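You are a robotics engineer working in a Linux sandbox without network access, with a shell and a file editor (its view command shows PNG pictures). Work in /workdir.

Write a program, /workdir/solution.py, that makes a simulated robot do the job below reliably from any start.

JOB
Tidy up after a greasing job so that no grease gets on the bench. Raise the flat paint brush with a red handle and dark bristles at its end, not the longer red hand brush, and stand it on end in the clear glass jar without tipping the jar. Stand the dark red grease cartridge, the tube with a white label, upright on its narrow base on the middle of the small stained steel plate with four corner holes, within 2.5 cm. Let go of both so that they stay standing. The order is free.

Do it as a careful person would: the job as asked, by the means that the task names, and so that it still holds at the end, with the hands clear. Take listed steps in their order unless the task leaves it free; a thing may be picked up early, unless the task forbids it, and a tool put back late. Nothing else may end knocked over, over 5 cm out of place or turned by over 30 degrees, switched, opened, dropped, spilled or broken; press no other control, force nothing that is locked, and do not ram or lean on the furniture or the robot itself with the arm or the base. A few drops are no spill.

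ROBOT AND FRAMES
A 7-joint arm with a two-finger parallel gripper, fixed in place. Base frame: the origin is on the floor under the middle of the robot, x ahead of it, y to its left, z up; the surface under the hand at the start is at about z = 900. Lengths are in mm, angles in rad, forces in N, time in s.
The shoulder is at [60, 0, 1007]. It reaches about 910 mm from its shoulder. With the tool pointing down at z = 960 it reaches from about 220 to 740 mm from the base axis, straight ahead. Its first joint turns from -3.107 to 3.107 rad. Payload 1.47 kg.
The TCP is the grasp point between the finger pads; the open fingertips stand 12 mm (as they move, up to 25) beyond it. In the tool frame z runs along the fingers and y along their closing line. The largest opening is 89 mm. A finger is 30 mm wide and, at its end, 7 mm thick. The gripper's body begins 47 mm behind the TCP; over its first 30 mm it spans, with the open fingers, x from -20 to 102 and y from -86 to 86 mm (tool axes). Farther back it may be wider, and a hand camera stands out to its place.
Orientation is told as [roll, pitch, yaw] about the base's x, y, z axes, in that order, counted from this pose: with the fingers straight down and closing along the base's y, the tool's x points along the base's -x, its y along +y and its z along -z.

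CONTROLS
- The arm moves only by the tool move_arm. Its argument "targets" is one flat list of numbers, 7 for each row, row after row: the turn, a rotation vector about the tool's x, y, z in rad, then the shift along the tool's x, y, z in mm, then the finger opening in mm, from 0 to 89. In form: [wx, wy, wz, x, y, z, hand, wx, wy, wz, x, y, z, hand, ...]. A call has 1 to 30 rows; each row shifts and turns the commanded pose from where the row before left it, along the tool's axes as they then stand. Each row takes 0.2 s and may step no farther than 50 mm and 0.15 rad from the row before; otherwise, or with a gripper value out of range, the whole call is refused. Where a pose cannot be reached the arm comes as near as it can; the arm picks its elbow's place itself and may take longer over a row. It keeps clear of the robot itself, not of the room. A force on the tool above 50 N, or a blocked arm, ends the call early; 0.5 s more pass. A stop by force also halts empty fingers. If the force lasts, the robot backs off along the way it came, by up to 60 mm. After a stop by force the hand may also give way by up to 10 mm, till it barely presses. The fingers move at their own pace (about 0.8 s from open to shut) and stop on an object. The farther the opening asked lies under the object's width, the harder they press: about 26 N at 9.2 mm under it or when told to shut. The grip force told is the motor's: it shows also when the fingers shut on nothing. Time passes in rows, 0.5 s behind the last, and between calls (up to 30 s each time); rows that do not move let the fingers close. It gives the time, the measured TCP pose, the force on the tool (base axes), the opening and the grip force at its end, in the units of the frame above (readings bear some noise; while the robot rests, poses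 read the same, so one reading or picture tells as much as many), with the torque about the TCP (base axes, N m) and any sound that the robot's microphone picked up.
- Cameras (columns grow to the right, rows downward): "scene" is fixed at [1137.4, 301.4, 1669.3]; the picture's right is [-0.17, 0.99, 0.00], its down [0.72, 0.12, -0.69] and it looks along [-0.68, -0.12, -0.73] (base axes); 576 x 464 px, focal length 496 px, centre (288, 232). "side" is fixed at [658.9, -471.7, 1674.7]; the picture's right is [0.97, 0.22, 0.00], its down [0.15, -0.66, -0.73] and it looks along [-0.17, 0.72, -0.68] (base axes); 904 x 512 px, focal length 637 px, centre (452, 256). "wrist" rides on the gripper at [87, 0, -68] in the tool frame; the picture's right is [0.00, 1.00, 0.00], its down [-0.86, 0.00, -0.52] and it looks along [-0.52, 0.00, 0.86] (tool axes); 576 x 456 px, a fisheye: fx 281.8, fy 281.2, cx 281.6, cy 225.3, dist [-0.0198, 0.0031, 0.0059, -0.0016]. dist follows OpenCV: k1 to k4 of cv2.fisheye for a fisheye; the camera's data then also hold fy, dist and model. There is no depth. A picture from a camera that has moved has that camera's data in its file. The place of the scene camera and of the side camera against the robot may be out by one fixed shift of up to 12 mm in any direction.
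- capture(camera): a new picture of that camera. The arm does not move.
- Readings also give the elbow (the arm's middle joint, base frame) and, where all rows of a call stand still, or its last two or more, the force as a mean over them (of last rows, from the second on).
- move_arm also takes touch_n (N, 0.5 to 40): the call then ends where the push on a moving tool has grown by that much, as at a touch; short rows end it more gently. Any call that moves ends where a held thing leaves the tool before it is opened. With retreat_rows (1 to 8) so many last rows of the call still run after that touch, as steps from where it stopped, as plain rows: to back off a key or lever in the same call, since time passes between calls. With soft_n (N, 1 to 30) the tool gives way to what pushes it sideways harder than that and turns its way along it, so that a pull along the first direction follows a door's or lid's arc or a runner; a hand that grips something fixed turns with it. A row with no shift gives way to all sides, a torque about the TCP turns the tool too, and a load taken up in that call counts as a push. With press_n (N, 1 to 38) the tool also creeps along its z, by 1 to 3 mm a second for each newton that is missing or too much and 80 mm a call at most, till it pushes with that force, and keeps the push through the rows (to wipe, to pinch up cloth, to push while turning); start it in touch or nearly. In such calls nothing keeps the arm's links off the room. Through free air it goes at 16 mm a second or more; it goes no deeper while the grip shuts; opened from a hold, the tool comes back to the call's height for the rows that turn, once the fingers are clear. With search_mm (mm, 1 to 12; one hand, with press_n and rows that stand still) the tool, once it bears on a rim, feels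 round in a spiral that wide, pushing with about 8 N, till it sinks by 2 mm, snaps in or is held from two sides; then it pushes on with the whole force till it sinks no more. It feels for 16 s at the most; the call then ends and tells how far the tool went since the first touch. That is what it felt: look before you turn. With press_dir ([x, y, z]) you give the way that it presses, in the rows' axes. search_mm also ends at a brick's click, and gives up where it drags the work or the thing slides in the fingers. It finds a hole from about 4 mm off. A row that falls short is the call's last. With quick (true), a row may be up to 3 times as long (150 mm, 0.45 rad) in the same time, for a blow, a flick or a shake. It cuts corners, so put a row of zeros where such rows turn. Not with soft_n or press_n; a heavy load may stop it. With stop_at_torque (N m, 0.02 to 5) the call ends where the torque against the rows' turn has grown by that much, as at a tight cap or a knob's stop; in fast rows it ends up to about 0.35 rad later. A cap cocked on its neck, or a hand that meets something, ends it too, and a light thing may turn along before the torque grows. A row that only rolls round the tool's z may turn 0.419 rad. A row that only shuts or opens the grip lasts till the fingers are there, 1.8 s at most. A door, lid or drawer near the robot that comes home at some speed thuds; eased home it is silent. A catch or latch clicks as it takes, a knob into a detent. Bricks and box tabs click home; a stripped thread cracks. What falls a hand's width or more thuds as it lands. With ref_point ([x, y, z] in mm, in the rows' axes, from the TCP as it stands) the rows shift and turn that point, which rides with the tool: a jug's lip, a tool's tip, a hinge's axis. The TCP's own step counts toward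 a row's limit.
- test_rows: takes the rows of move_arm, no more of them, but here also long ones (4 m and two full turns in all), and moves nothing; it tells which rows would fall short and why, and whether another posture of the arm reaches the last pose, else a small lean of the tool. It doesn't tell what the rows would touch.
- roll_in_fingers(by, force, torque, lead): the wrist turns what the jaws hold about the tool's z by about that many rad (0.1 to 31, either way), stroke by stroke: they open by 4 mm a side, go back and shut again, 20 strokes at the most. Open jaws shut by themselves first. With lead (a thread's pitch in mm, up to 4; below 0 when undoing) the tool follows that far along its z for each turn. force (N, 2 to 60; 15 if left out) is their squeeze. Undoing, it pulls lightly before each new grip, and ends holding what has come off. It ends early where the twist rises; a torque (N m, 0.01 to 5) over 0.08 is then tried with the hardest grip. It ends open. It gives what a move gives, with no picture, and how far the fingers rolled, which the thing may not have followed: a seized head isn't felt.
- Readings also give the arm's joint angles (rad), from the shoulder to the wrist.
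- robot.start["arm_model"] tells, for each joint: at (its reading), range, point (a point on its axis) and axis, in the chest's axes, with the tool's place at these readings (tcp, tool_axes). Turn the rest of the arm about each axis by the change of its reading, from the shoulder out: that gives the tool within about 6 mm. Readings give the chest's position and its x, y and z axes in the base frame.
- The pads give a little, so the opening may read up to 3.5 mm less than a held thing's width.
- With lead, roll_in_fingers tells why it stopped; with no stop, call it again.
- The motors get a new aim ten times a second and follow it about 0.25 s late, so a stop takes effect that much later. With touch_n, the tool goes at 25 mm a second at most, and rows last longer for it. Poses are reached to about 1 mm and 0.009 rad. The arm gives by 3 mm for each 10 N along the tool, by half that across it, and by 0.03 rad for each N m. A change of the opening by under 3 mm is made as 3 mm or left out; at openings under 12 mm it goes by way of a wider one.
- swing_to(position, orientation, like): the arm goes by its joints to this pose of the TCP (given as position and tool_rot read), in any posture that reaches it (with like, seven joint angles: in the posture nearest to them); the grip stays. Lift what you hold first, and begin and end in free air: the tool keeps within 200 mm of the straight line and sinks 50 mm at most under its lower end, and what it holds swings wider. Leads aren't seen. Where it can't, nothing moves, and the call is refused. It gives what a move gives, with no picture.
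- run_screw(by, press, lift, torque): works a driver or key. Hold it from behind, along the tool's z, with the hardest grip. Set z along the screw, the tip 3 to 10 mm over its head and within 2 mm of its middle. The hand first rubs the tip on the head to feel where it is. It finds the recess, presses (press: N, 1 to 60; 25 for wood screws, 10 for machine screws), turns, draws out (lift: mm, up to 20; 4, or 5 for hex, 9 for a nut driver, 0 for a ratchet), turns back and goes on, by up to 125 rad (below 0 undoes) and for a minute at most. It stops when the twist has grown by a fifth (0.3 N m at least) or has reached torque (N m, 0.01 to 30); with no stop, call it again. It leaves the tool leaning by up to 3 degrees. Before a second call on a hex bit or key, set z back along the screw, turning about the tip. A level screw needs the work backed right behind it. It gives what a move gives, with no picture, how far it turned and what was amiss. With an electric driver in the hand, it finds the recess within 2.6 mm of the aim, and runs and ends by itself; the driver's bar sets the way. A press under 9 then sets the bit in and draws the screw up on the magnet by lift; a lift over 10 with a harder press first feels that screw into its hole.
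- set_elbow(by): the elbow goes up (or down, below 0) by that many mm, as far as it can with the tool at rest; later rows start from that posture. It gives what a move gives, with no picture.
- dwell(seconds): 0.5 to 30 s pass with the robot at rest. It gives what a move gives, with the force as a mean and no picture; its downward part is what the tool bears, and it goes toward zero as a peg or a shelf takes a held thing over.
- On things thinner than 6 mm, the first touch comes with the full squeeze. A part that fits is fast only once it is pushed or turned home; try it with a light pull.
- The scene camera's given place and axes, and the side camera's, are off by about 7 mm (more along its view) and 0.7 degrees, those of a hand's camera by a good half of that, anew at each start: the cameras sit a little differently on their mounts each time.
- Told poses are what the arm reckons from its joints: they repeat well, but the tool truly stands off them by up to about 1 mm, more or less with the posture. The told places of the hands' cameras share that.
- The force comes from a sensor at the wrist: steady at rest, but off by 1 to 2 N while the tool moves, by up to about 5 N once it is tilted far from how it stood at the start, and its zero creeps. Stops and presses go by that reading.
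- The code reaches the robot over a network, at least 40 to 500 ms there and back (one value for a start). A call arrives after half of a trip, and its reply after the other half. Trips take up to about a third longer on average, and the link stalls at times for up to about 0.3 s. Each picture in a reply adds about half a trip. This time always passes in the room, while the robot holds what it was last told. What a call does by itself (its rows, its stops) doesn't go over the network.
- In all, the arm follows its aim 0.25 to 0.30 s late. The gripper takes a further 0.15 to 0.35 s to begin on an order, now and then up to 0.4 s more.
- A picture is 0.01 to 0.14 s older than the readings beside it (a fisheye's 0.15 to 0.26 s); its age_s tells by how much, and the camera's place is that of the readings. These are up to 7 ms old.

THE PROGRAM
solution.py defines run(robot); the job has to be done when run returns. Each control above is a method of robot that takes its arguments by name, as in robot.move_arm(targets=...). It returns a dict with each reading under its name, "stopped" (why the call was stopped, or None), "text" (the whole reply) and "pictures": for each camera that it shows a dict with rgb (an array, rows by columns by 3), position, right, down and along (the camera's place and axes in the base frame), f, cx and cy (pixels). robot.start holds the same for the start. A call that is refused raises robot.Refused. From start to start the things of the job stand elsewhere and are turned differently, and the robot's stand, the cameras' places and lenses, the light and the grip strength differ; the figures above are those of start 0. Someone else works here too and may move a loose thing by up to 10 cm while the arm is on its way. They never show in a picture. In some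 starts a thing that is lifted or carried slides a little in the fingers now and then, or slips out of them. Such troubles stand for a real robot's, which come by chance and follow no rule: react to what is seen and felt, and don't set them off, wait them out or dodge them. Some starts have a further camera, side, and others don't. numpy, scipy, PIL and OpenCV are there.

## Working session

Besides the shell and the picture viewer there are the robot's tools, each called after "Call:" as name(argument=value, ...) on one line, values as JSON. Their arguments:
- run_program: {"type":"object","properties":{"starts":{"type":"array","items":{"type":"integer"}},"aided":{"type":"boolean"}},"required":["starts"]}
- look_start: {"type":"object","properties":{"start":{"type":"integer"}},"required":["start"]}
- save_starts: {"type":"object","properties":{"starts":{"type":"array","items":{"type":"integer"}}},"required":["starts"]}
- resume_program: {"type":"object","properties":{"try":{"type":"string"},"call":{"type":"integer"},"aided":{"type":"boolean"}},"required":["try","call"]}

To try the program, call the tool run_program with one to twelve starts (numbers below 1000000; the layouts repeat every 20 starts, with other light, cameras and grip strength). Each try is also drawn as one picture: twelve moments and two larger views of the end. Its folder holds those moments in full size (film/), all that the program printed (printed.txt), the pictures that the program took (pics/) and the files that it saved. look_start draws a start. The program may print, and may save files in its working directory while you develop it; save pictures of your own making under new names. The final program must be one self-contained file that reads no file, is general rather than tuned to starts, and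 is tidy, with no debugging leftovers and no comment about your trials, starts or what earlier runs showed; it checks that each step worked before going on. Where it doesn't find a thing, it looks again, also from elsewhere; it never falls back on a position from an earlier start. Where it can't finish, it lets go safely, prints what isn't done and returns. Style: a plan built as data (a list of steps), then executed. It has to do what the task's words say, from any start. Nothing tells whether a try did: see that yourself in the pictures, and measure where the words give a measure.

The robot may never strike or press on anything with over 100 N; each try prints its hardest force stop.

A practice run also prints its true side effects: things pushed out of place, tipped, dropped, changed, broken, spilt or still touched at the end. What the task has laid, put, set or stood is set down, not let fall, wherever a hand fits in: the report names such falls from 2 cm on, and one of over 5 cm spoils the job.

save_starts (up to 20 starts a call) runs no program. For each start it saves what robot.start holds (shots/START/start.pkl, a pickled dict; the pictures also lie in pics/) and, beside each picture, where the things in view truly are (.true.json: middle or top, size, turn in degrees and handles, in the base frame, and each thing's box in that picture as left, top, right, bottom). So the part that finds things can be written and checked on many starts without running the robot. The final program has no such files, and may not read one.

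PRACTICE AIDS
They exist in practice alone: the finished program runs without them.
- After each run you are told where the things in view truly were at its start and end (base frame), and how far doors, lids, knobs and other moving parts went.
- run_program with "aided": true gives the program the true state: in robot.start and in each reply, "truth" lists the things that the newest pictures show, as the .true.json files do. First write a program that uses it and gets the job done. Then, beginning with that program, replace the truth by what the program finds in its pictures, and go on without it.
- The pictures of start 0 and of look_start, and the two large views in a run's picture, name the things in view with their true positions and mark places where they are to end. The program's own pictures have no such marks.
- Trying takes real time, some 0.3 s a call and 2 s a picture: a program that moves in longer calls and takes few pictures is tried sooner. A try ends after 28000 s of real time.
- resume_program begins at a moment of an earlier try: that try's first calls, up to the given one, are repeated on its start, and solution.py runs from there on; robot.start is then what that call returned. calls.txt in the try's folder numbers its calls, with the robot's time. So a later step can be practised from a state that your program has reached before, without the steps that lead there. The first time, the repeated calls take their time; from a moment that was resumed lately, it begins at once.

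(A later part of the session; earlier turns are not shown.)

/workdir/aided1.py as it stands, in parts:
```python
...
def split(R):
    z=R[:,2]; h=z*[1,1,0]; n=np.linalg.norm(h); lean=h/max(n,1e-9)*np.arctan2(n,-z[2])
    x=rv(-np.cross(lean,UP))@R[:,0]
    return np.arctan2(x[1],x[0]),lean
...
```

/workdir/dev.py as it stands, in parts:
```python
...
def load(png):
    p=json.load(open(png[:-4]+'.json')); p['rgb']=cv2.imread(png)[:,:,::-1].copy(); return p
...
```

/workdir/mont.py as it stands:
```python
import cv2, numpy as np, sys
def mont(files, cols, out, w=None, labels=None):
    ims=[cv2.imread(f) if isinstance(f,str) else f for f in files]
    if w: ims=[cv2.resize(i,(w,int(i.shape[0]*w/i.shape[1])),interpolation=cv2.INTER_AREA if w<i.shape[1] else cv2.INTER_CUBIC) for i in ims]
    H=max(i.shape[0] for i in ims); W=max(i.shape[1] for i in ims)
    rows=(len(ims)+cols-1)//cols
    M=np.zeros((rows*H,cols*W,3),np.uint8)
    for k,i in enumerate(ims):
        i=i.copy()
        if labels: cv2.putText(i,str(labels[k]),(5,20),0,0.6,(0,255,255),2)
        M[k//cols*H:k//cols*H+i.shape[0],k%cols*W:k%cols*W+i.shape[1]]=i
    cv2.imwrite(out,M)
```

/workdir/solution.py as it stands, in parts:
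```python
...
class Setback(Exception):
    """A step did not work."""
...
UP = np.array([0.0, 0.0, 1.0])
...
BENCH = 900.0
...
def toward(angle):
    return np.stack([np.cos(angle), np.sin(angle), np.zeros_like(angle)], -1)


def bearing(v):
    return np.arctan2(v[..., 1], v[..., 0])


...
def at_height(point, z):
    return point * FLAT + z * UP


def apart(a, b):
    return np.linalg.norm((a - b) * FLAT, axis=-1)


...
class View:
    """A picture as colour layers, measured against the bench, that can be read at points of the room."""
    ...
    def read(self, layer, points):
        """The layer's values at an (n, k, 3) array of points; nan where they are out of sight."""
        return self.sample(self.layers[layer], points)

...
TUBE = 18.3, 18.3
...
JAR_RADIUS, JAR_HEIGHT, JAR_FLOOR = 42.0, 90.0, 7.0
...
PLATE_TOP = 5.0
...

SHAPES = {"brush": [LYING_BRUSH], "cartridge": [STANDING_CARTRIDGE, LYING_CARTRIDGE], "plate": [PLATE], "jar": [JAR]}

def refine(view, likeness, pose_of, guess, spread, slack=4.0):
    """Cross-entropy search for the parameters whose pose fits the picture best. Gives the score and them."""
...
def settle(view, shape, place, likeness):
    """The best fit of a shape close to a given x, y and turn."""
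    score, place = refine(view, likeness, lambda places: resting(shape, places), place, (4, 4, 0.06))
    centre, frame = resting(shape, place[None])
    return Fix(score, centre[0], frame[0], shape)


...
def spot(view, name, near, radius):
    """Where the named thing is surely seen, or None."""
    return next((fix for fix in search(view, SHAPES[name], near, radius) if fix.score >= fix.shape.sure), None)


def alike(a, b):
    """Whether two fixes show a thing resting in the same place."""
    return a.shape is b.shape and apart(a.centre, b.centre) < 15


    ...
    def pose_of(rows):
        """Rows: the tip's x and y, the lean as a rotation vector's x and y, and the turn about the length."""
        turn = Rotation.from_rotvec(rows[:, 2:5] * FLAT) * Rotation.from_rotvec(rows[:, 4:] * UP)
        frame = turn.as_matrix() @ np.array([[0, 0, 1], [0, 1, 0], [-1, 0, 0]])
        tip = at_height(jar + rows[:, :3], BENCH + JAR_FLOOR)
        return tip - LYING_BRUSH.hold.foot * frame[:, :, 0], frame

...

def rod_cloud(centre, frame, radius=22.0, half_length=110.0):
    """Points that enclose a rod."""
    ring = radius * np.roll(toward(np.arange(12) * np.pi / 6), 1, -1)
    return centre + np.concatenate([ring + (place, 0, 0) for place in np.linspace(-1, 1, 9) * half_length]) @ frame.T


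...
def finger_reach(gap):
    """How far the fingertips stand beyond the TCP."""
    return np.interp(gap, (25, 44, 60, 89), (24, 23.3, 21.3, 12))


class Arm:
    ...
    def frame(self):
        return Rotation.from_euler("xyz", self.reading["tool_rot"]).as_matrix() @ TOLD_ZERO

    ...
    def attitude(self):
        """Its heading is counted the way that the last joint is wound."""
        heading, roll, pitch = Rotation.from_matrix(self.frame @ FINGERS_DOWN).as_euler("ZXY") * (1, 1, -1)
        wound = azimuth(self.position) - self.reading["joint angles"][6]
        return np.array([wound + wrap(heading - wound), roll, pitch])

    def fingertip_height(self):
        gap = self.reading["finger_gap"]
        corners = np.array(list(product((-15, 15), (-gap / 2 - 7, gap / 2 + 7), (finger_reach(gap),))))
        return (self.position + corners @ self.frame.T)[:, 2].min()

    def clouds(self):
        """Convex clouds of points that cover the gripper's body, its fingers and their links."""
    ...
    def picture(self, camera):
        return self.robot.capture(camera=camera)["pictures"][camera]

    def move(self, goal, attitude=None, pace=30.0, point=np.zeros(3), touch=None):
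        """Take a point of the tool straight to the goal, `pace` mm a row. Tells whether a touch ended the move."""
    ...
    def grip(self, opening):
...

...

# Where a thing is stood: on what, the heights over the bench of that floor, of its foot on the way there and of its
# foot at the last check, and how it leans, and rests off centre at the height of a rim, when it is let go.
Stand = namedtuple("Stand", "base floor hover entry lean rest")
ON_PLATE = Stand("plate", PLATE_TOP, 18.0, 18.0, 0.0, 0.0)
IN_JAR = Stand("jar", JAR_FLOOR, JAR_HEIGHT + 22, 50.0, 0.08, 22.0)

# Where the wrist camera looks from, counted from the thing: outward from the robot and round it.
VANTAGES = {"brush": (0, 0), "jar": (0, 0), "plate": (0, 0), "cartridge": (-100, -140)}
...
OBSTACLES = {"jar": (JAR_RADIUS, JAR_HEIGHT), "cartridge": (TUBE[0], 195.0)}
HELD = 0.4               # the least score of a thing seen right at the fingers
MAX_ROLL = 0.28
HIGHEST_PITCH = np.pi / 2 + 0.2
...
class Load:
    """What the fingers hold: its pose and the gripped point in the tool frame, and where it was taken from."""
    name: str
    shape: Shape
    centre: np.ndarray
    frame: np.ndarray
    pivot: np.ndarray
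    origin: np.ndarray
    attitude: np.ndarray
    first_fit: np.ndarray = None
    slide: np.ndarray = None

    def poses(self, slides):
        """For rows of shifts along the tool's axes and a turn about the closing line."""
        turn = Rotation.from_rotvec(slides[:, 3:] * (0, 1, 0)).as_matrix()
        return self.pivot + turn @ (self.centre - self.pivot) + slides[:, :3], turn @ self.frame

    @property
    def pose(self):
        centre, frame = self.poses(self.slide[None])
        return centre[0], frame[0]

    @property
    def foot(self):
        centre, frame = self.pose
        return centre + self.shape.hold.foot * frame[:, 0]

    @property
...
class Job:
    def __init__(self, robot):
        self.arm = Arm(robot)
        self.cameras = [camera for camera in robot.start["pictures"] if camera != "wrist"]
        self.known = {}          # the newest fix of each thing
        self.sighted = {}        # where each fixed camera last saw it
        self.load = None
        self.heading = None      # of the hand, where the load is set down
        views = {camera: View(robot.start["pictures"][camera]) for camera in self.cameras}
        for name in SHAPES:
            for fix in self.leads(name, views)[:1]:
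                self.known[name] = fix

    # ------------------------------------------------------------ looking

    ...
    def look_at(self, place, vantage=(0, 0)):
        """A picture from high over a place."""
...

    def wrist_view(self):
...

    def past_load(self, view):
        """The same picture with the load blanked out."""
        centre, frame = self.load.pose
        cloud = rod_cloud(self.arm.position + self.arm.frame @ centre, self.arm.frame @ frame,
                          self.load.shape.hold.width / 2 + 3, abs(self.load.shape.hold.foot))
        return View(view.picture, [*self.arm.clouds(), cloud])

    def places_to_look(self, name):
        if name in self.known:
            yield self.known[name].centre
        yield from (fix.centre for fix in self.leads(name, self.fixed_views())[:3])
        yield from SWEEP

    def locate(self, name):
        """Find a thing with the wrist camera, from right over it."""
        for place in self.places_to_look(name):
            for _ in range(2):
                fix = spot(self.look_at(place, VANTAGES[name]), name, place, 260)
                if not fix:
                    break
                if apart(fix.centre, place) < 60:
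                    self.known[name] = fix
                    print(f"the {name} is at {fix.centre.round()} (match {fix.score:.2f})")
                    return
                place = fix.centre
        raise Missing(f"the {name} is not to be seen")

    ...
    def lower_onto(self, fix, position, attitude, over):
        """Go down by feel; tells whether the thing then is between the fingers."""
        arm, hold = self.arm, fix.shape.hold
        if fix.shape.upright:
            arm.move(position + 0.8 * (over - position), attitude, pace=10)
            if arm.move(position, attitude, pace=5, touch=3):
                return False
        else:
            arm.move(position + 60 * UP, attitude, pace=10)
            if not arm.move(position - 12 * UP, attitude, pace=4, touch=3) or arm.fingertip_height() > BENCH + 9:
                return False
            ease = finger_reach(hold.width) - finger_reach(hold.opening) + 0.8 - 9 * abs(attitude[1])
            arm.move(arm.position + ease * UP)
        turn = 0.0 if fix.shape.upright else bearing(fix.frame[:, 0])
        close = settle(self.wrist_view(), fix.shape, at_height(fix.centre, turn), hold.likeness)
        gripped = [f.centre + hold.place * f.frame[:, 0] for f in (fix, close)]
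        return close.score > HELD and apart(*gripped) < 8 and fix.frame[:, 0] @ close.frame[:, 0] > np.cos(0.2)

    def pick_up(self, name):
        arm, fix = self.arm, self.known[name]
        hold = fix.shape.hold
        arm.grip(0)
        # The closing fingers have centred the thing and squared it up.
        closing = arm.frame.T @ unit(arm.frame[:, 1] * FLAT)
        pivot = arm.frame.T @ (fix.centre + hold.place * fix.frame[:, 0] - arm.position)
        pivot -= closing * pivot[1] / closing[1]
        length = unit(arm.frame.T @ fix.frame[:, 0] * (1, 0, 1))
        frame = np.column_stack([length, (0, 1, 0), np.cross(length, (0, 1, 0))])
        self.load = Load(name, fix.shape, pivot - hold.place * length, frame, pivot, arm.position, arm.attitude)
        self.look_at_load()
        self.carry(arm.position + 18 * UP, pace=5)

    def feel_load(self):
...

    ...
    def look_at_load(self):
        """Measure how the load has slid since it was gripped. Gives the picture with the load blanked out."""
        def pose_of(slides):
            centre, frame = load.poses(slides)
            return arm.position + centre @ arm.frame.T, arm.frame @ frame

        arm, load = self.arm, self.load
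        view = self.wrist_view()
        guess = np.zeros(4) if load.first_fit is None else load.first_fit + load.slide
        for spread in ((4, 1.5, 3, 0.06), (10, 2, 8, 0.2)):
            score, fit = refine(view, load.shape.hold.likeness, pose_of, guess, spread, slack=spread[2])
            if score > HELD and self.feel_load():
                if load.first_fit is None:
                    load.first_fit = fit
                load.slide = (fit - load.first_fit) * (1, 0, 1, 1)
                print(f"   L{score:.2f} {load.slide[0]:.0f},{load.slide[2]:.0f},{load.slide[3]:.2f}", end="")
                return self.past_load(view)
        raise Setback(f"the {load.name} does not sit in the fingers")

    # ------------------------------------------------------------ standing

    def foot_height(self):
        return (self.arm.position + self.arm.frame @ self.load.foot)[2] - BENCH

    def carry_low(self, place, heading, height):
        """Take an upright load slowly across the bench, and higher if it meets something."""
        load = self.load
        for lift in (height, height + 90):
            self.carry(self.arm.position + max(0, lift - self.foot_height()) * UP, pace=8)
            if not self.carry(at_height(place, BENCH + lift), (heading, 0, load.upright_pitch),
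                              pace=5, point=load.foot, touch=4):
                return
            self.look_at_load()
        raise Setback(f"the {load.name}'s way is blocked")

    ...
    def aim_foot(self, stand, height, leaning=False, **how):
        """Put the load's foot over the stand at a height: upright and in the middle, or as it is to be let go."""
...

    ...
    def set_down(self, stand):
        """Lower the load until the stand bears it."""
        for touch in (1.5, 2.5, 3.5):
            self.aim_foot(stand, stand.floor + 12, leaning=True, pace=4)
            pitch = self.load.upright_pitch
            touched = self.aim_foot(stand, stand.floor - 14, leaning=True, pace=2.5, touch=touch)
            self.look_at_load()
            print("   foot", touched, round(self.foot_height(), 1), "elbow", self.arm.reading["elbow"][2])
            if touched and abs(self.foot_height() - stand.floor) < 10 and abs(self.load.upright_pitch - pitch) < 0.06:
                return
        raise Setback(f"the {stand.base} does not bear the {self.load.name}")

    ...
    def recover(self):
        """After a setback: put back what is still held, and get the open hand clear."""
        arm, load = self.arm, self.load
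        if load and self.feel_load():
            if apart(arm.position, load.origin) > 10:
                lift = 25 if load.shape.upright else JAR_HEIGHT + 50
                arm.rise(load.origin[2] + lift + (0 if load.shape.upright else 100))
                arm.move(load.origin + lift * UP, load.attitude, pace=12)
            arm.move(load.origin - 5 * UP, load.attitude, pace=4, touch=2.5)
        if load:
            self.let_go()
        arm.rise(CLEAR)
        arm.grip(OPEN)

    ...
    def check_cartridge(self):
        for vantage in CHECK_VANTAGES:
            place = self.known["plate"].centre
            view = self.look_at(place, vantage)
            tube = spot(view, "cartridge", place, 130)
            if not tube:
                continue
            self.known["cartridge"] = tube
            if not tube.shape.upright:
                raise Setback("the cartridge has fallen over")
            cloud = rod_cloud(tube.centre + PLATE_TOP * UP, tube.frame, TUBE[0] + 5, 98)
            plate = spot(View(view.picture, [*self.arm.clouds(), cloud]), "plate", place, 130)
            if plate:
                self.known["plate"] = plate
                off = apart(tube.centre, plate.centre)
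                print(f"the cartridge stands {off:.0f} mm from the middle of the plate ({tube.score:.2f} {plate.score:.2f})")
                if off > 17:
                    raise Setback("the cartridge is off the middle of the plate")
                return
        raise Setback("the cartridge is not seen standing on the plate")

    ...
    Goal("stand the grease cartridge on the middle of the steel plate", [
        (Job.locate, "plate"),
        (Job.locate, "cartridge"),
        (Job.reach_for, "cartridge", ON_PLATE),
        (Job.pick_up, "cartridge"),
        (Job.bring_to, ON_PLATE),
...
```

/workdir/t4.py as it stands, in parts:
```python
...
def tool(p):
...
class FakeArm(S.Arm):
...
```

```bash
cd /workdir && python3 - <<'E'
s=open('solution.py').read()
def rep(a,b):
    global s
    assert s.count(a)==1,(s.count(a),a)
    s=s.replace(a,b)
rep('''    first_fit: np.ndarray = None
    slide: np.ndarray = None

    def poses(self, slides):
        """For rows of shifts along the tool's axes and a turn about the closing line."""
        turn = Rotation.from_rotvec(slides[:, 3:] * (0, 1, 0)).as_matrix()
        return self.pivot + turn @ (self.centre - self.pivot) + slides[:, :3], turn @ self.frame
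''','''    slide: np.ndarray
    first_fit: np.ndarray = None

    def poses(self, slides):
        """For rows of shifts along its length, the closing line and across both, and a turn about the closing line."""
        turn = Rotation.from_rotvec(slides[:, 3:] * (0, 1, 0)).as_matrix()
        frames = turn @ self.frame
        shifts = np.einsum("nij,nj->ni", frames, slides[:, :3])
        return self.pivot + turn @ (self.centre - self.pivot) + shifts, frames
''')
rep('''        self.load = Load(name, fix.shape, pivot - hold.place * length, frame, pivot, arm.position, arm.attitude)
''','''        self.load = Load(name, fix.shape, pivot - hold.place * length, frame, pivot,
                         origin=arm.position, attitude=arm.attitude, slide=np.zeros(4))
''')
a=s.index("        guess = np.zeros(4) if load.first_fit is None"); b=s.index("    # ------------------------------------------------------------ standing")
s=s[:a]+'''        if load.first_fit is None:
            guess, spreads = load.slide, [(4, 1.5, 3, 0.06)]
        else:
            # One picture hardly tells a slide along the load from one across it, and the first is the likelier.
            guess, spreads = load.first_fit + load.slide, [(3, 1.5, 0.3, 0.05), (14, 1.5, 0.3, 0.2)]
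        score, fit = max((refine(view, load.shape.hold.likeness, pose_of, guess, spread, 2 + spread[0] / 3)
                          for spread in spreads), key=lambda found: found[0])
        if score < HELD or not self.feel_load():
            raise Setback(f"the {load.name} does not sit in the fingers")
        if load.first_fit is None:
            load.first_fit = fit
        load.slide = (fit - load.first_fit) * (1, 0, 1, 1)
        print(f"   L{score:.2f} {load.slide[0]:.0f},{load.slide[2]:.0f},{load.slide[3]:.2f}", end="")
        return self.past_load(view)

'''+s[b:]
rep("for lift in (height, height + 90):","for lift in (height, height + 8, height + 90):")
rep("lift = 25 if load.shape.upright else JAR_HEIGHT + 50","lift = 25 + abs(load.slide[0]) if load.shape.upright else JAR_HEIGHT + 50")
open('solution.py','w').write(s)
E
cat > t5.py <<'E'
from t4 import *
L=S.Load('c',S.STANDING_CARTRIDGE,np.array([0,0,60.]),np.column_stack([(0,0,-1),(0,1,0),np.cross((0,0,-1),(0,1,0))]).astype(float),np.zeros(3),None,None,np.zeros(4))
J=S.Job.__new__(S.Job); J.load=L; J.feel_load=lambda:True
for n in ('016','021','025','032','036'):
    p=load(f'runs/011_start49/pics/{n}_wrist.png'); J.arm=FakeArm(p,37); J.arm.picture=lambda c:p
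    J.look_at_load()
E
python3 t5.py
```

```text
   L0.68 0,0,0.00   L0.64 -23,-0,0.01   L0.67 -23,-0,0.01   L0.66 -23,-0,0.02   L0.67 -23,-1,0.02
```

Call:
run_program(starts=[53,54,55,56,57,58,59])

```text
start 53: the program ran to its end; ended at 157 s after 70 calls; force stops 0; side effects: none; picture: runs/012_start53/film.png
truly, at the start (base frame, mm): paint brush middle [574.0, 101.0, 908.0], turned 111.0 degrees; brush jar middle [498.0, 323.0, 945.0], turned 140.0 degrees; grease cartridge middle [223.0, 434.0, 995.0], turned -71.0 degrees; steel plate middle [338.0, 328.0, 902.0], turned -43.0 degrees
truly, at the end (base frame, mm): paint brush middle [492.0, 347.0, 1014.0], turned -77.0 degrees; brush jar middle [498.0, 323.0, 945.0], turned 140.0 degrees; grease cartridge middle [334.0, 328.0, 1000.0], turned -86.0 degrees; steel plate middle [338.0, 328.0, 902.0], turned -43.0 degrees; test key middle [699.0, 261.0, 930.0], slid to -0.0 (shut 0.0, open 2.0); hand brush middle [508.0, 451.0, 939.0], turned -45.0 degrees; fuse tester middle [721.0, 283.0, 916.0], turned -45.0 degrees; spare fuse middle [767.0, 195.0, 918.0], turned -45.0 degrees; spare fuse middle [799.0, 163.0, 918.0], turned -45.0 degrees; screwdriver middle [651.0, 372.0, 910.0], turned -100.0 degrees; spare fuse middle [831.0, 131.0, 918.0], turned -45.0 degrees; flux remover bottle trigger middle [869.0, 325.0, 1080.0], turned to -0.0 degrees (shut 0.0, open 20.0)
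truly, parts that move: servo horn turns from -70 (shut) to 70 (open) degrees: 22 at the start, 22 to 22 on the way, 22 at the end; test key slides from 0 (shut) to 2 (open) mm: -0 at the start, -0 to -0 on the way, -0 at the end; flux remover bottle trigger turns from 0 (shut) to 20 (open) degrees: -0 at the start, -0 to -0 on the way, -0 at the end
the plate is at [338. 330. 905.] (match 0.73)
the cartridge is at [223. 437. 995.] (match 0.79)
   L0.67 0,0,0.00   L0.63 -18,1,-0.00   L0.64 -17,3,-0.01   beside 0.96
   L0.70 -13,4,-0.01   L0.70 -14,4,-0.01   foot True 10.3 elbow 1303.9
the cartridge stands 7 mm from the middle of the plate (0.79 0.64)
the jar is at [499. 324. 945.] (match 0.98)
the brush is at [576. 101. 908.] (match 0.68)
   L0.68 0,0,0.00   L0.65 3,-1,0.11   beside 0.74
   L0.65 4,-1,0.08   L0.65 4,-1,0.08   L0.64 4,-1,0.08   foot True 6.5 elbow 1278.9
   in jar 0.8 14
the brush stands in the jar
the cartridge stands 6 mm from the middle of the plate (0.83 0.65)
   in jar 0.81 14
the brush stands in the jar
both stand as they should

start 54: the program ran to its end; ended at 170 s after 69 calls; force stops 0; side effects: none; picture: runs/012_start54/film.png
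truly, at the start (base frame, mm): paint brush middle [682.0, 70.0, 908.0], turned -101.0 degrees; brush jar middle [481.0, 209.0, 945.0], turned 108.0 degrees; grease cartridge middle [85.0, 572.0, 995.0], turned -97.0 degrees; steel plate middle [382.0, 378.0, 902.0], turned 106.0 degrees
truly, at the end (base frame, mm): paint brush middle [482.0, 240.0, 1014.0], turned -86.0 degrees; brush jar middle [483.0, 215.0, 945.0], turned 107.0 degrees; grease cartridge middle [376.0, 382.0, 1000.0], turned -136.0 degrees; steel plate middle [382.0, 378.0, 902.0], turned 106.0 degrees; test key middle [735.0, 226.0, 930.0], slid to -0.0 (shut 0.0, open 2.0); hand brush middle [543.0, 416.0, 939.0], turned -45.0 degrees
truly, parts that move: servo horn turns from -70 (shut) to 70 (open) degrees: 22 at the start, 22 to 22 on the way, 22 at the end; sweep key slides from 0 (shut) to 2 (open) mm: -0 at the start, -0 to -0 on the way, -0 at the end; servo dial turns from 0 (shut) to 120 (open) degrees: 0 at the start, 0 to 0 on the way, 0 at the end; servo tester switch slides from 0 (shut) to 10 (open) mm: 0 at the start, 0 to 0 on the way, 0 at the end; output key slides from 0 (shut) to 2 (open) mm: -0 at the start, -0 to -0 on the way, -0 at the end; supply switch slides from 0 (shut) to 10 (open) mm: -0 at the start, -0 to -0 on the way, -0 at the end; voltage dial turns from 0 (shut) to 120 (open) degrees: 0 at the start, 0 to 0 on the way, 0 at the end; test key slides from 0 (shut) to 2 (open) mm: -0 at the start, -0 to -0 on the way, -0 at the end
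the plate is at [379. 384. 905.] (match 0.80)
the cartridge is at [ 81. 575. 995.] (match 0.79)
   L0.68 0,0,0.00   L0.68 -1,-0,-0.00   beside 0.9
   L0.73 -2,-1,0.01   L0.72 -3,-1,0.01   foot True 2.6 elbow 1295.2
the cartridge stands 11 mm from the middle of the plate (0.89 0.63)
the jar is at [480. 216. 945.] (match 0.95)
the brush is at [685.  78. 908.] (match 0.82)
   L0.68 0,0,0.00   L0.73 -0,-1,-0.02   beside 0.76
   L0.69 2,-0,-0.02   L0.70 1,0,-0.01   L0.67 1,-0,-0.03   foot True 11.0 elbow 1296.0
   in jar 0.89 16
the brush stands in the jar
the cartridge stands 9 mm from the middle of the plate (0.88 0.64)
   in jar 0.89 16
the brush stands in the jar
both stand as they should

start 55: the program ran to its end; ended at 198 s after 81 calls; force stops 0; side effects: none; picture: runs/012_start55/film.png
truly, at the start (base frame, mm): paint brush middle [697.0, 41.0, 908.0], turned -33.0 degrees; brush jar middle [468.0, 116.0, 945.0], turned -52.0 degrees; grease cartridge middle [104.0, 465.0, 995.0], turned -6.0 degrees; steel plate middle [313.0, 299.0, 902.0], turned -125.0 degrees; hand brush middle [543.0, 345.0, 939.0], turned -45.0 degrees; screwdriver middle [586.0, 412.0, 906.0], turned -73.0 degrees
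truly, at the end (base frame, mm): paint brush middle [478.0, 141.0, 1014.0], turned -98.0 degrees; brush jar middle [473.0, 117.0, 945.0], turned -47.0 degrees; grease cartridge middle [315.0, 301.0, 1000.0], turned -49.0 degrees; steel plate middle [313.0, 299.0, 902.0], turned -125.0 degrees
truly, parts that move: servo horn turns from -70 (shut) to 70 (open) degrees: 22 at the start, 22 to 22 on the way, 22 at the end; sweep key slides from 0 (shut) to 2 (open) mm: -0 at the start, -0 to -0 on the way, -0 at the end; servo dial turns from 0 (shut) to 120 (open) degrees: 0 at the start, 0 to 0 on the way, 0 at the end; servo tester switch slides from 0 (shut) to 10 (open) mm: 0 at the start, 0 to 0 on the way, 0 at the end; test key slides from 0 (shut) to 2 (open) mm: -0 at the start, -0 to -0 on the way, -0 at the end; flux remover bottle trigger turns from 0 (shut) to 20 (open) degrees: -0 at the start, -0 to -0 on the way, -0 at the end
the plate is at [318. 302. 905.] (match 0.79)
the cartridge is at [111. 465. 995.] (match 0.76)
   L0.67 0,0,0.00   L0.62 -25,-0,0.02   beside 0.89
   L0.66 -26,-1,0.03   L0.66 -28,-2,0.03   foot True -4.6 elbow 1299.1
the cartridge stands 2 mm from the middle of the plate (0.89 0.66)
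the jar is at [474. 116. 945.] (match 0.92)
the brush is at [701.  41. 908.] (match 0.92)
the brush is not between the fingers
   L0.67 0,0,0.00   L0.72 -4,-1,0.10   beside 0.56
   L0.71 -2,-2,0.08   L0.71 -3,-1,0.10   L0.66 -3,-1,0.10   foot True 10.9 elbow 1304.0
   in jar 0.9 10
the brush stands in the jar
the cartridge stands 2 mm from the middle of the plate (0.90 0.68)
   in jar 0.9 10
the brush stands in the jar
both stand as they should

start 56: the program ran to its end; ended at 153 s after 67 calls; force stops 0; side effects: none; picture: runs/012_start56/film.png
truly, at the start (base frame, mm): paint brush middle [687.0, 49.0, 908.0], turned 97.0 degrees; brush jar middle [614.0, 214.0, 945.0], turned 139.0 degrees; grease cartridge middle [431.0, 429.0, 995.0], turned 9.0 degrees; steel plate middle [355.0, 293.0, 902.0], turned 107.0 degrees
truly, at the end (base frame, mm): paint brush middle [610.0, 238.0, 1014.0], turned -93.0 degrees; brush jar middle [610.0, 215.0, 945.0], turned 135.0 degrees; grease cartridge middle [356.0, 291.0, 1000.0], turned 5.0 degrees; steel plate middle [355.0, 293.0, 902.0], turned 107.0 degrees; test key middle [735.0, 226.0, 930.0], slid to -0.0 (shut 0.0, open 2.0); spare fuse middle [803.0, 159.0, 918.0], turned -45.0 degrees; fuse tester middle [757.0, 248.0, 916.0], turned -45.0 degrees; spare fuse middle [834.0, 128.0, 918.0], turned -45.0 degrees; hand brush middle [543.0, 416.0, 939.0], turned -45.0 degrees; spare fuse middle [866.0, 96.0, 918.0], turned -45.0 degrees
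truly, parts that move: test key slides from 0 (shut) to 2 (open) mm: -0 at the start, -0 to -0 on the way, -0 at the end; flux remover bottle trigger turns from 0 (shut) to 20 (open) degrees: -0 at the start, -0 to -0 on the way, -0 at the end
the plate is at [353. 290. 905.] (match 0.79)
the cartridge is at [429. 424. 995.] (match 0.73)
   L0.66 0,0,0.00   L0.68 -1,-1,-0.01   beside None
   L0.72 -2,-1,0.01   L0.71 -2,-1,0.01   foot True 3.8 elbow 1304.1
the cartridge stands 3 mm from the middle of the plate (0.86 0.67)
the jar is at [609. 211. 945.] (match 0.99)
the brush is at [682.  46. 908.] (match 0.85)
   L0.69 0,0,0.00   L0.69 2,-1,-0.02   beside 0.78
   L0.65 7,-0,0.06   L0.65 7,0,0.07   L0.64 7,-2,0.04   foot True 1.7 elbow 1263.9
   in jar 0.88 14
the brush stands in the jar
the cartridge stands 2 mm from the middle of the plate (0.83 0.68)
   in jar 0.88 13
the brush stands in the jar
both stand as they should

start 57: the program ran to its end; ended at 173 s after 71 calls; force stops 0; side effects: none; picture: runs/012_start57/film.png
truly, at the start (base frame, mm): paint brush middle [606.0, 86.0, 908.0], turned 113.0 degrees; brush jar middle [480.0, 217.0, 945.0], turned 27.0 degrees; grease cartridge middle [242.0, 387.0, 995.0], turned 154.0 degrees; steel plate middle [385.0, 313.0, 902.0], turned -116.0 degrees
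truly, at the end (base frame, mm): paint brush middle [482.0, 242.0, 1014.0], turned -86.0 degrees; brush jar middle [480.0, 219.0, 945.0], turned 25.0 degrees; grease cartridge middle [384.0, 311.0, 1000.0], turned 133.0 degrees; steel plate middle [385.0, 313.0, 902.0], turned -116.0 degrees; test key middle [735.0, 226.0, 930.0], slid to -0.0 (shut 0.0, open 2.0); hand brush middle [543.0, 416.0, 939.0], turned -45.0 degrees
truly, parts that move: servo horn turns from -70 (shut) to 70 (open) degrees: 22 at the start, 22 to 22 on the way, 22 at the end; sweep key slides from 0 (shut) to 2 (open) mm: -0 at the start, -0 to -0 on the way, -0 at the end; test key slides from 0 (shut) to 2 (open) mm: -0 at the start, -0 to -0 on the way, -0 at the end; flux remover bottle trigger turns from 0 (shut) to 20 (open) degrees: -0 at the start, -0 to -0 on the way, -0 at the end
the plate is at [386. 312. 905.] (match 0.74)
the cartridge is at [243. 390. 995.] (match 0.78)
   L0.67 0,0,0.00   L0.68 -0,0,-0.01   beside 0.85
   L0.71 -2,-1,0.01   L0.70 -3,-2,0.02   foot True 2.5 elbow 1303.2
the cartridge stands 6 mm from the middle of the plate (0.81 0.65)
the jar is at [482. 218. 945.] (match 0.96)
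the brush is at [608.  84. 908.] (match 0.71)
   L0.66 0,0,0.00   L0.70 0,-0,0.00   beside 0.74
   L0.66 2,-0,-0.02   L0.65 0,-0,-0.01   L0.69 2,-0,-0.03   foot True 4.5 elbow 1293.9
   in jar 0.88 10
the brush stands in the jar
the cartridge stands 5 mm from the middle of the plate (0.80 0.65)
   in jar 0.88 11
the brush stands in the jar
both stand as they should

start 58: the program ran to its end; ended at 183 s after 79 calls; force stops 0; side effects: none; picture: runs/012_start58/film.png
truly, at the start (base frame, mm): paint brush middle [716.0, 83.0, 908.0], turned -44.0 degrees; brush jar middle [468.0, 279.0, 945.0], turned 69.0 degrees; grease cartridge middle [165.0, 465.0, 995.0], turned -5.0 degrees; steel plate middle [283.0, 359.0, 902.0], turned 73.0 degrees; hand brush middle [472.0, 416.0, 939.0], turned -45.0 degrees
truly, at the end (base frame, mm): paint brush middle [465.0, 304.0, 1014.0], turned -80.0 degrees; brush jar middle [469.0, 279.0, 945.0], turned 69.0 degrees; grease cartridge middle [286.0, 361.0, 1000.0], turned -24.0 degrees; steel plate middle [283.0, 359.0, 902.0], turned 73.0 degrees; test key middle [664.0, 226.0, 930.0], slid to -0.0 (shut 0.0, open 2.0); hand brush middle [472.0, 416.0, 939.0], turned -45.0 degrees; fuse tester middle [686.0, 248.0, 916.0], turned -45.0 degrees; spare fuse middle [732.0, 159.0, 918.0], turned -45.0 degrees; spare fuse middle [764.0, 128.0, 918.0], turned -45.0 degrees; screwdriver middle [616.0, 336.0, 910.0], turned -100.0 degrees; spare fuse middle [795.0, 96.0, 918.0], turned -45.0 degrees
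truly, parts that move: servo horn turns from -70 (shut) to 70 (open) degrees: 22 at the start, 22 to 22 on the way, 22 at the end; sweep key slides from 0 (shut) to 2 (open) mm: -0 at the start, -0 to -0 on the way, -0 at the end; servo dial turns from 0 (shut) to 120 (open) degrees: 0 at the start, 0 to 0 on the way, 0 at the end; servo tester switch slides from 0 (shut) to 10 (open) mm: 0 at the start, 0 to 0 on the way, 0 at the end; test key slides from 0 (shut) to 2 (open) mm: -0 at the start, -0 to -0 on the way, -0 at the end; flux remover bottle trigger turns from 0 (shut) to 20 (open) degrees: -0 at the start, -0 to -0 on the way, -0 at the end
the plate is at [287. 361. 905.] (match 0.78)
the cartridge is at [169. 464. 995.] (match 0.72)
   L0.67 0,0,0.00   L0.68 -1,-0,-0.00   beside 0.87
   L0.71 -3,-2,0.01   L0.71 -3,-2,0.01   foot True 2.0 elbow 1305.1
the cartridge stands 3 mm from the middle of the plate (0.85 0.59)
the jar is at [470. 278. 945.] (match 0.99)
the brush is at [719.  83. 908.] (match 0.88)
the brush is not between the fingers
   L0.71 0,0,0.00   L0.71 0,-0,-0.01   beside 0.9
   L0.77 1,-0,-0.01   L0.72 1,-0,-0.01   L0.69 0,-0,-0.01   foot True 8.7 elbow 1287.8
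   in jar 0.85 9
the brush stands in the jar
the cartridge stands 3 mm from the middle of the plate (0.87 0.59)
   in jar 0.86 9
the brush stands in the jar
both stand as they should

start 59: the program ran to its end; ended at 201 s after 79 calls; force stops 0; side effects: none; picture: runs/012_start59/film.png
truly, at the start (base frame, mm): paint brush middle [540.0, 73.0, 908.0], turned -106.0 degrees; brush jar middle [428.0, 200.0, 945.0], turned 160.0 degrees; grease cartridge middle [233.0, 543.0, 995.0], turned 176.0 degrees; steel plate middle [363.0, 334.0, 902.0], turned -144.0 degrees
truly, at the end (base frame, mm): paint brush middle [424.0, 225.0, 1014.0], turned -82.0 degrees; brush jar middle [428.0, 200.0, 945.0], turned 160.0 degrees; grease cartridge middle [365.0, 334.0, 1000.0], turned 151.0 degrees; steel plate middle [363.0, 334.0, 902.0], turned -144.0 degrees; test key middle [664.0, 226.0, 930.0], slid to -0.0 (shut 0.0, open 2.0)
truly, parts that move: test key slides from 0 (shut) to 2 (open) mm: -0 at the start, -0 to -0 on the way, -0 at the end; servo horn turns from -70 (shut) to 70 (open) degrees: 22 at the start, 22 to 22 on the way, 22 at the end; sweep key slides from 0 (shut) to 2 (open) mm: -0 at the start, -0 to -0 on the way, -0 at the end; servo dial turns from 0 (shut) to 120 (open) degrees: 0 at the start, 0 to 0 on the way, 0 at the end; servo tester switch slides from 0 (shut) to 10 (open) mm: 0 at the start, 0 to 0 on the way, 0 at the end; flux remover bottle trigger turns from 0 (shut) to 20 (open) degrees: -0 at the start, -0 to -0 on the way, -0 at the end
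the plate is at [363. 331. 905.] (match 0.82)
the cartridge is at [234. 538. 995.] (match 0.72)
   L0.64 0,0,0.00   L0.66 -0,0,-0.01   beside 0.84
   L0.70 -1,-0,0.00   L0.71 -1,-1,0.01   foot True 4.0 elbow 1304.1
the cartridge stands 2 mm from the middle of the plate (0.86 0.72)
the jar is at [428. 200. 945.] (match 0.94)
the brush is at [538.  73. 908.] (match 0.76)
the brush is not between the fingers
   L0.69 0,0,0.00   L0.77 1,-0,0.00   beside 0.73
   L0.71 1,-1,-0.02   L0.72 1,-1,-0.02   L0.72 2,-0,-0.02   foot True 2.6 elbow 1302.1
   in jar 0.91 12
the brush stands in the jar
the cartridge stands 1 mm from the middle of the plate (0.87 0.67)
   in jar 0.91 11
the brush stands in the jar
both stand as they should
```

```bash
cd /workdir && python3 -c "
from mont import mont
import glob,json
from t4 import *
out=[];lab=[]
for s in (55,58,59):
    F=sorted(glob.glob(f'runs/012_start{s}/pics/*wrist.png'))
    Z=[tool(load(f))[0] for f in F]
    i=[k for k,z in enumerate(Z) if z[2]<935][0]
    print(s,[(f[-13:-10],z.round().tolist()) for f,z in list(zip(F,Z))[i-2:i+4]])
    out+=F[i-1:i+3]; lab+=[f'{s} '+f[-13:-10] for f in F[i-1:i+3]]
mont(out,4,'view/a.png',380,labels=lab)
"
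```

```text
55 [('047', [661.0, 37.0, 1191.0]), ('051', [673.0, 61.0, 1022.0]), ('056', [665.0, 66.0, 925.0]), ('060', [664.0, 67.0, 1023.0]), ('065', [723.0, 17.0, 1023.0]), ('070', [731.0, 14.0, 925.0])]
58 [('043', [670.0, 61.0, 1189.0]), ('047', [696.0, 107.0, 1024.0]), ('052', [690.0, 113.0, 925.0]), ('056', [689.0, 114.0, 1023.0]), ('061', [604.0, 78.0, 1024.0]), ('066', [602.0, 74.0, 925.0])]
59 [('044', [498.0, 60.0, 1188.0]), ('048', [547.0, 107.0, 1022.0]), ('053', [550.0, 105.0, 924.0]), ('057', [550.0, 106.0, 1023.0]), ('062', [625.0, 71.0, 1024.0]), ('067', [627.0, 69.0, 924.0])]
```

View /workdir/view/a.png

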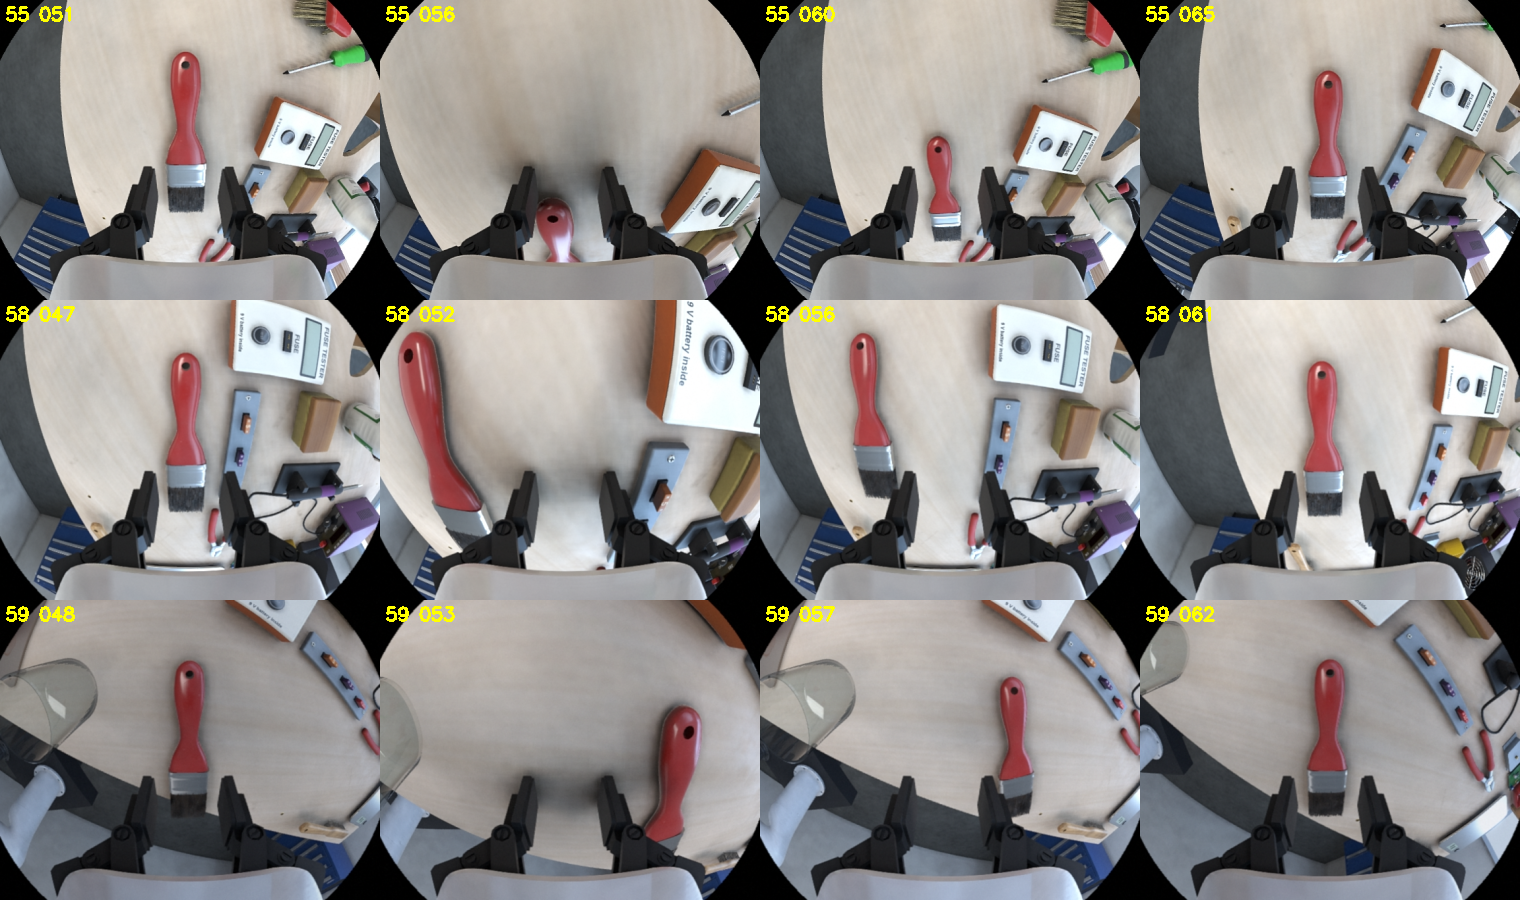

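```bash
cd /workdir && python3 - <<'E'
s=open('solution.py').read()
def rep(a,b):
    global s
    assert s.count(a)==1,(s.count(a),a)
    s=s.replace(a,b)
rep('''def alike(a, b):''','''def still_there(view, fix):
    """Whether a thing, which may be partly hidden, is where it was seen before."""
    hold = fix.shape.hold
    turn = 0.0 if fix.shape.upright else bearing(fix.frame[:, 0])
    now = settle(view, fix.shape, at_height(fix.centre, turn), hold.likeness if hold else fix.shape.likeness)
    marks = [each.centre + (hold.place if hold else 0) * each.frame[:, 0] for each in (fix, now)]
    return now.score > FAINT and apart(*marks) < 8 and fix.frame[:, 0] @ now.frame[:, 0] > np.cos(0.2)


def alike(a, b):''')
rep('''HELD = 0.4               # the least score of a thing seen right at the fingers
''','')
rep('''SHAPES = {"brush"''','''FAINT = 0.4              # the score that is enough for a thing seen just where it is expected
SHAPES = {"brush"''')
rep("if score < HELD or","if score < FAINT or")
a=s.index("            if not arm.move(position - 12 * UP"); b=s.index("    def pick_up(self, name):")
s=s[:a]+'''            if not arm.move(position - 12 * UP, attitude, pace=4, touch=3):
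                arm.move(position)       # the thing overhangs the bench's edge
            if arm.fingertip_height() > BENCH + 9:
                return False
            ease = finger_reach(hold.width) - finger_reach(hold.opening) + 0.8 - 9 * abs(attitude[1])
            arm.move(arm.position + ease * UP)
        return still_there(self.wrist_view(), fix)

'''+s[b:]
# blanking
rep('''def rod_cloud(centre, frame, radius=22.0, half_length=110.0):
    """Points that enclose a rod."""
    ring = radius * np.roll(toward(np.arange(12) * np.pi / 6), 1, -1)
    return centre + np.concatenate([ring + (place, 0, 0) for place in np.linspace(-1, 1, 9) * half_length]) @ frame.T
''','''def rod_cloud(centre, frame, hold):
    """Points that enclose a thing that can be taken."""
    ring = (hold.width / 2 + 4) * np.roll(toward(np.arange(12) * np.pi / 6), 1, -1)
    return centre + np.concatenate([ring + (place, 0, 0) for place in np.linspace(-1, 1, 9) * hold.foot]) @ frame.T
''')
a=s.index("    def past_load(self, view):"); b=s.index("    def places_to_look(")
s=s[:a]+'''    def past(self, view, centre, frame, shape):
        """The same wrist picture with a thing blanked out."""
        return View(view.picture, [*self.arm.clouds(), rod_cloud(centre, frame, shape.hold)])

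    def make_out(self, name, view, place, radius):
        """Find a thing in a wrist picture. A stand may be partly hidden by the thing that belongs on it."""
        if name not in STANDS:
            return spot(view, name, place, radius)
        thing = self.known.get(STANDS[name].load)
        if thing:
            view = self.past(view, thing.centre, thing.frame, thing.shape)
        fix = spot(view, name, place, radius)
        return self.known[name] if not fix and name in self.located and still_there(view, self.known[name]) else fix

'''+s[b:]
rep("        return self.past_load(view)\n","        centre, frame = pose_of(load.slide[None])\n        return self.past(view, centre[0], frame[0], load.shape)\n")
rep("fix = spot(self.look_at(place, VANTAGES[name]), name, place, 260)","fix = self.make_out(name, self.look_at(place, VANTAGES[name]), place, 260)")
rep('''                    self.known[name] = fix
                    print(f"the {name} is at''','''                    self.known[name] = fix
                    self.located.add(name)
                    print(f"the {name} is at''')
rep('''        self.sighted = {}        # where''','''        self.located = set()     # the things that the wrist camera has found
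        self.sighted = {}        # where''')
rep('''            cloud = rod_cloud(tube.centre + PLATE_TOP * UP, tube.frame, TUBE[0] + 5, 98)
            plate = spot(View(view.picture, [*self.arm.clouds(), cloud]), "plate", place, 130)
''','''            plate = self.make_out("plate", view, place, 130)
''')
rep('''# Where a thing is stood: on what, the heights over the bench of that floor, of its foot on the way there and of its
# foot at the last check, and how it leans, and rests off centre at the height of a rim, when it is let go.
Stand = namedtuple("Stand", "base floor hover entry lean rest")
ON_PLATE = Stand("plate", PLATE_TOP, 18.0, 18.0, 0.0, 0.0)
IN_JAR = Stand("jar", JAR_FLOOR, JAR_HEIGHT + 22, 50.0, 0.08, 22.0)
''','''# What is stood on what, the heights over the bench of that floor, of its foot on the way there and of its foot at the
# last check, and how it leans, and rests off centre at the height of a rim, when it is let go.
Stand = namedtuple("Stand", "load base floor hover entry lean rest")
ON_PLATE = Stand("cartridge", "plate", PLATE_TOP, 18.0, 18.0, 0.0, 0.0)
IN_JAR = Stand("brush", "jar", JAR_FLOOR, JAR_HEIGHT + 22, 50.0, 0.08, 22.0)
STANDS = {stand.base: stand for stand in (ON_PLATE, IN_JAR)}
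''')
rep('''            touched = self.aim_foot(stand, stand.floor - 14, leaning=True, pace=2.5, touch=touch)''','''            touched = self.aim_foot(stand, stand.floor - 22, leaning=True, pace=2.5, touch=touch)''')
rep("if touched and abs(self.foot_height() - stand.floor) < 10 and","if touched and self.foot_height() < stand.floor + 11 and")
rep('''        (Job.locate, "plate"),
        (Job.locate, "cartridge"),
''','''        (Job.locate, "cartridge"),
        (Job.locate, "plate"),
''')
open('solution.py','w').write(s)
E
python3 -c "import solution"; sed -n '/def set_down/,/def let_go/p' solution.py
```

```text
    def set_down(self, stand):
        """Lower the load until the stand bears it."""
        for touch in (1.5, 2.5, 3.5):
            self.aim_foot(stand, stand.floor + 12, leaning=True, pace=4)
            pitch = self.load.upright_pitch
            touched = self.aim_foot(stand, stand.floor - 22, leaning=True, pace=2.5, touch=touch)
            self.look_at_load()
            print("   foot", touched, round(self.foot_height(), 1), "elbow", self.arm.reading["elbow"][2])
            if touched and self.foot_height() < stand.floor + 11 and abs(self.load.upright_pitch - pitch) < 0.06:
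                return
        raise Setback(f"the {stand.base} does not bear the {self.load.name}")

    def let_go(self):
```

```bash
cd /workdir && sed -i 's/self.aim_foot(stand, stand.floor + 12, leaning=True, pace=4)/self.aim_foot(stand, stand.floor + 12, leaning=True, pace=4, touch=4)/' solution.py && cp solution.py clean.py && cat > inject.py <<'E'
"""usage: inject.py start:case ...  -> writes solution.py = clean.py + fault injection (practice only)"""
import sys,pickle
m={}
for a in sys.argv[1:]:
    s,c=a.split(':'); st=pickle.load(open(f'shots/{s}/start.pkl','rb')); m[tuple(st['position'])+tuple(st['pictures']['scene']['position'])]=c
open('solution.py','w').write(open('clean.py').read()+'''

_CASES=%r
_run=run
def run(robot):
    key=np.array([*robot.start['position'],*robot.start['pictures']['scene']['position']])
    case=_CASES[min(_CASES,key=lambda k:np.linalg.norm(key-k))]; print('CASE',case)
    done=set()
    def once(c):
        if c in case and c not in done:
            done.add(c); return True
    def drop(job,shove=0):
        robot.move_arm(targets=[0,0,0,0,0,0,job.load.shape.hold.width+14]+[0,0,0,0,shove,0,job.load.shape.hold.width+14]*2)
        job.arm.grip(0)
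    vb,af,lo,ld=Job.view_from_beside,Job.aim_foot,Job.locate,Job.leads
    def view_from_beside(job,stand):
        if stand.base=='plate' and once('A'):
            job.arm.move(job.arm.position+45*UP); drop(job)
        if stand.base=='plate' and once('B'):
            job.arm.move(job.arm.position+50*UP,job.arm.attitude+(0,0,-0.45)); drop(job)
        if stand.base=='jar' and once('C'):
            job.arm.move(job.arm.position+90*UP); drop(job)
        if stand.base=='plate' and once('P') or stand.base=='jar' and once('J'):
            f=job.known[stand.base]; d=np.array([45.,-35,0]); job.known[stand.base]=f._replace(centre=f.centre+d)
            for k in job.sighted:
                if k[0]==stand.base: job.sighted[k]=job.sighted[k]+d
        r=vb(job,stand)
        if stand.base=='plate' and once('Q') or stand.base=='jar' and once('K'):
            f=job.known[stand.base]; d=np.array([45.,-35,0]); job.known[stand.base]=f._replace(centre=f.centre+d)
            for k in job.sighted:
                if k[0]==stand.base: job.sighted[k]=job.sighted[k]+d
        if stand.base=='jar' and once('D'): drop(job)
        if stand.base=='jar' and once('R') or stand.base=='plate' and once('S'): raise Setback('injected')
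        return r
    def aim_foot(job,stand,height,**k):
        r=af(job,stand,height,**k)
        if stand.base=='jar' and height==stand.entry and once('F'): drop(job)
        if stand.base=='jar' and height==stand.entry and once('T'): raise Setback('injected')
        if stand.base=='plate' and height==stand.entry and once('O'):
            job.arm.move(job.arm.position+20*UP,job.arm.attitude+(0,0,-0.4),point=job.load.foot*0); drop(job)
        return r
    Job.view_from_beside,Job.aim_foot=view_from_beside,aim_foot
    if 'E' in case: robot.start['pictures'].pop('side',None)
    if 'G' in case: Job.leads=lambda job,name,views:[]
    _run(robot)
'''%m)
E
python3 inject.py 20:AC 21:BD 22:PJ 23:QK 24:EG 25:SR
```

```text
(no output)
```

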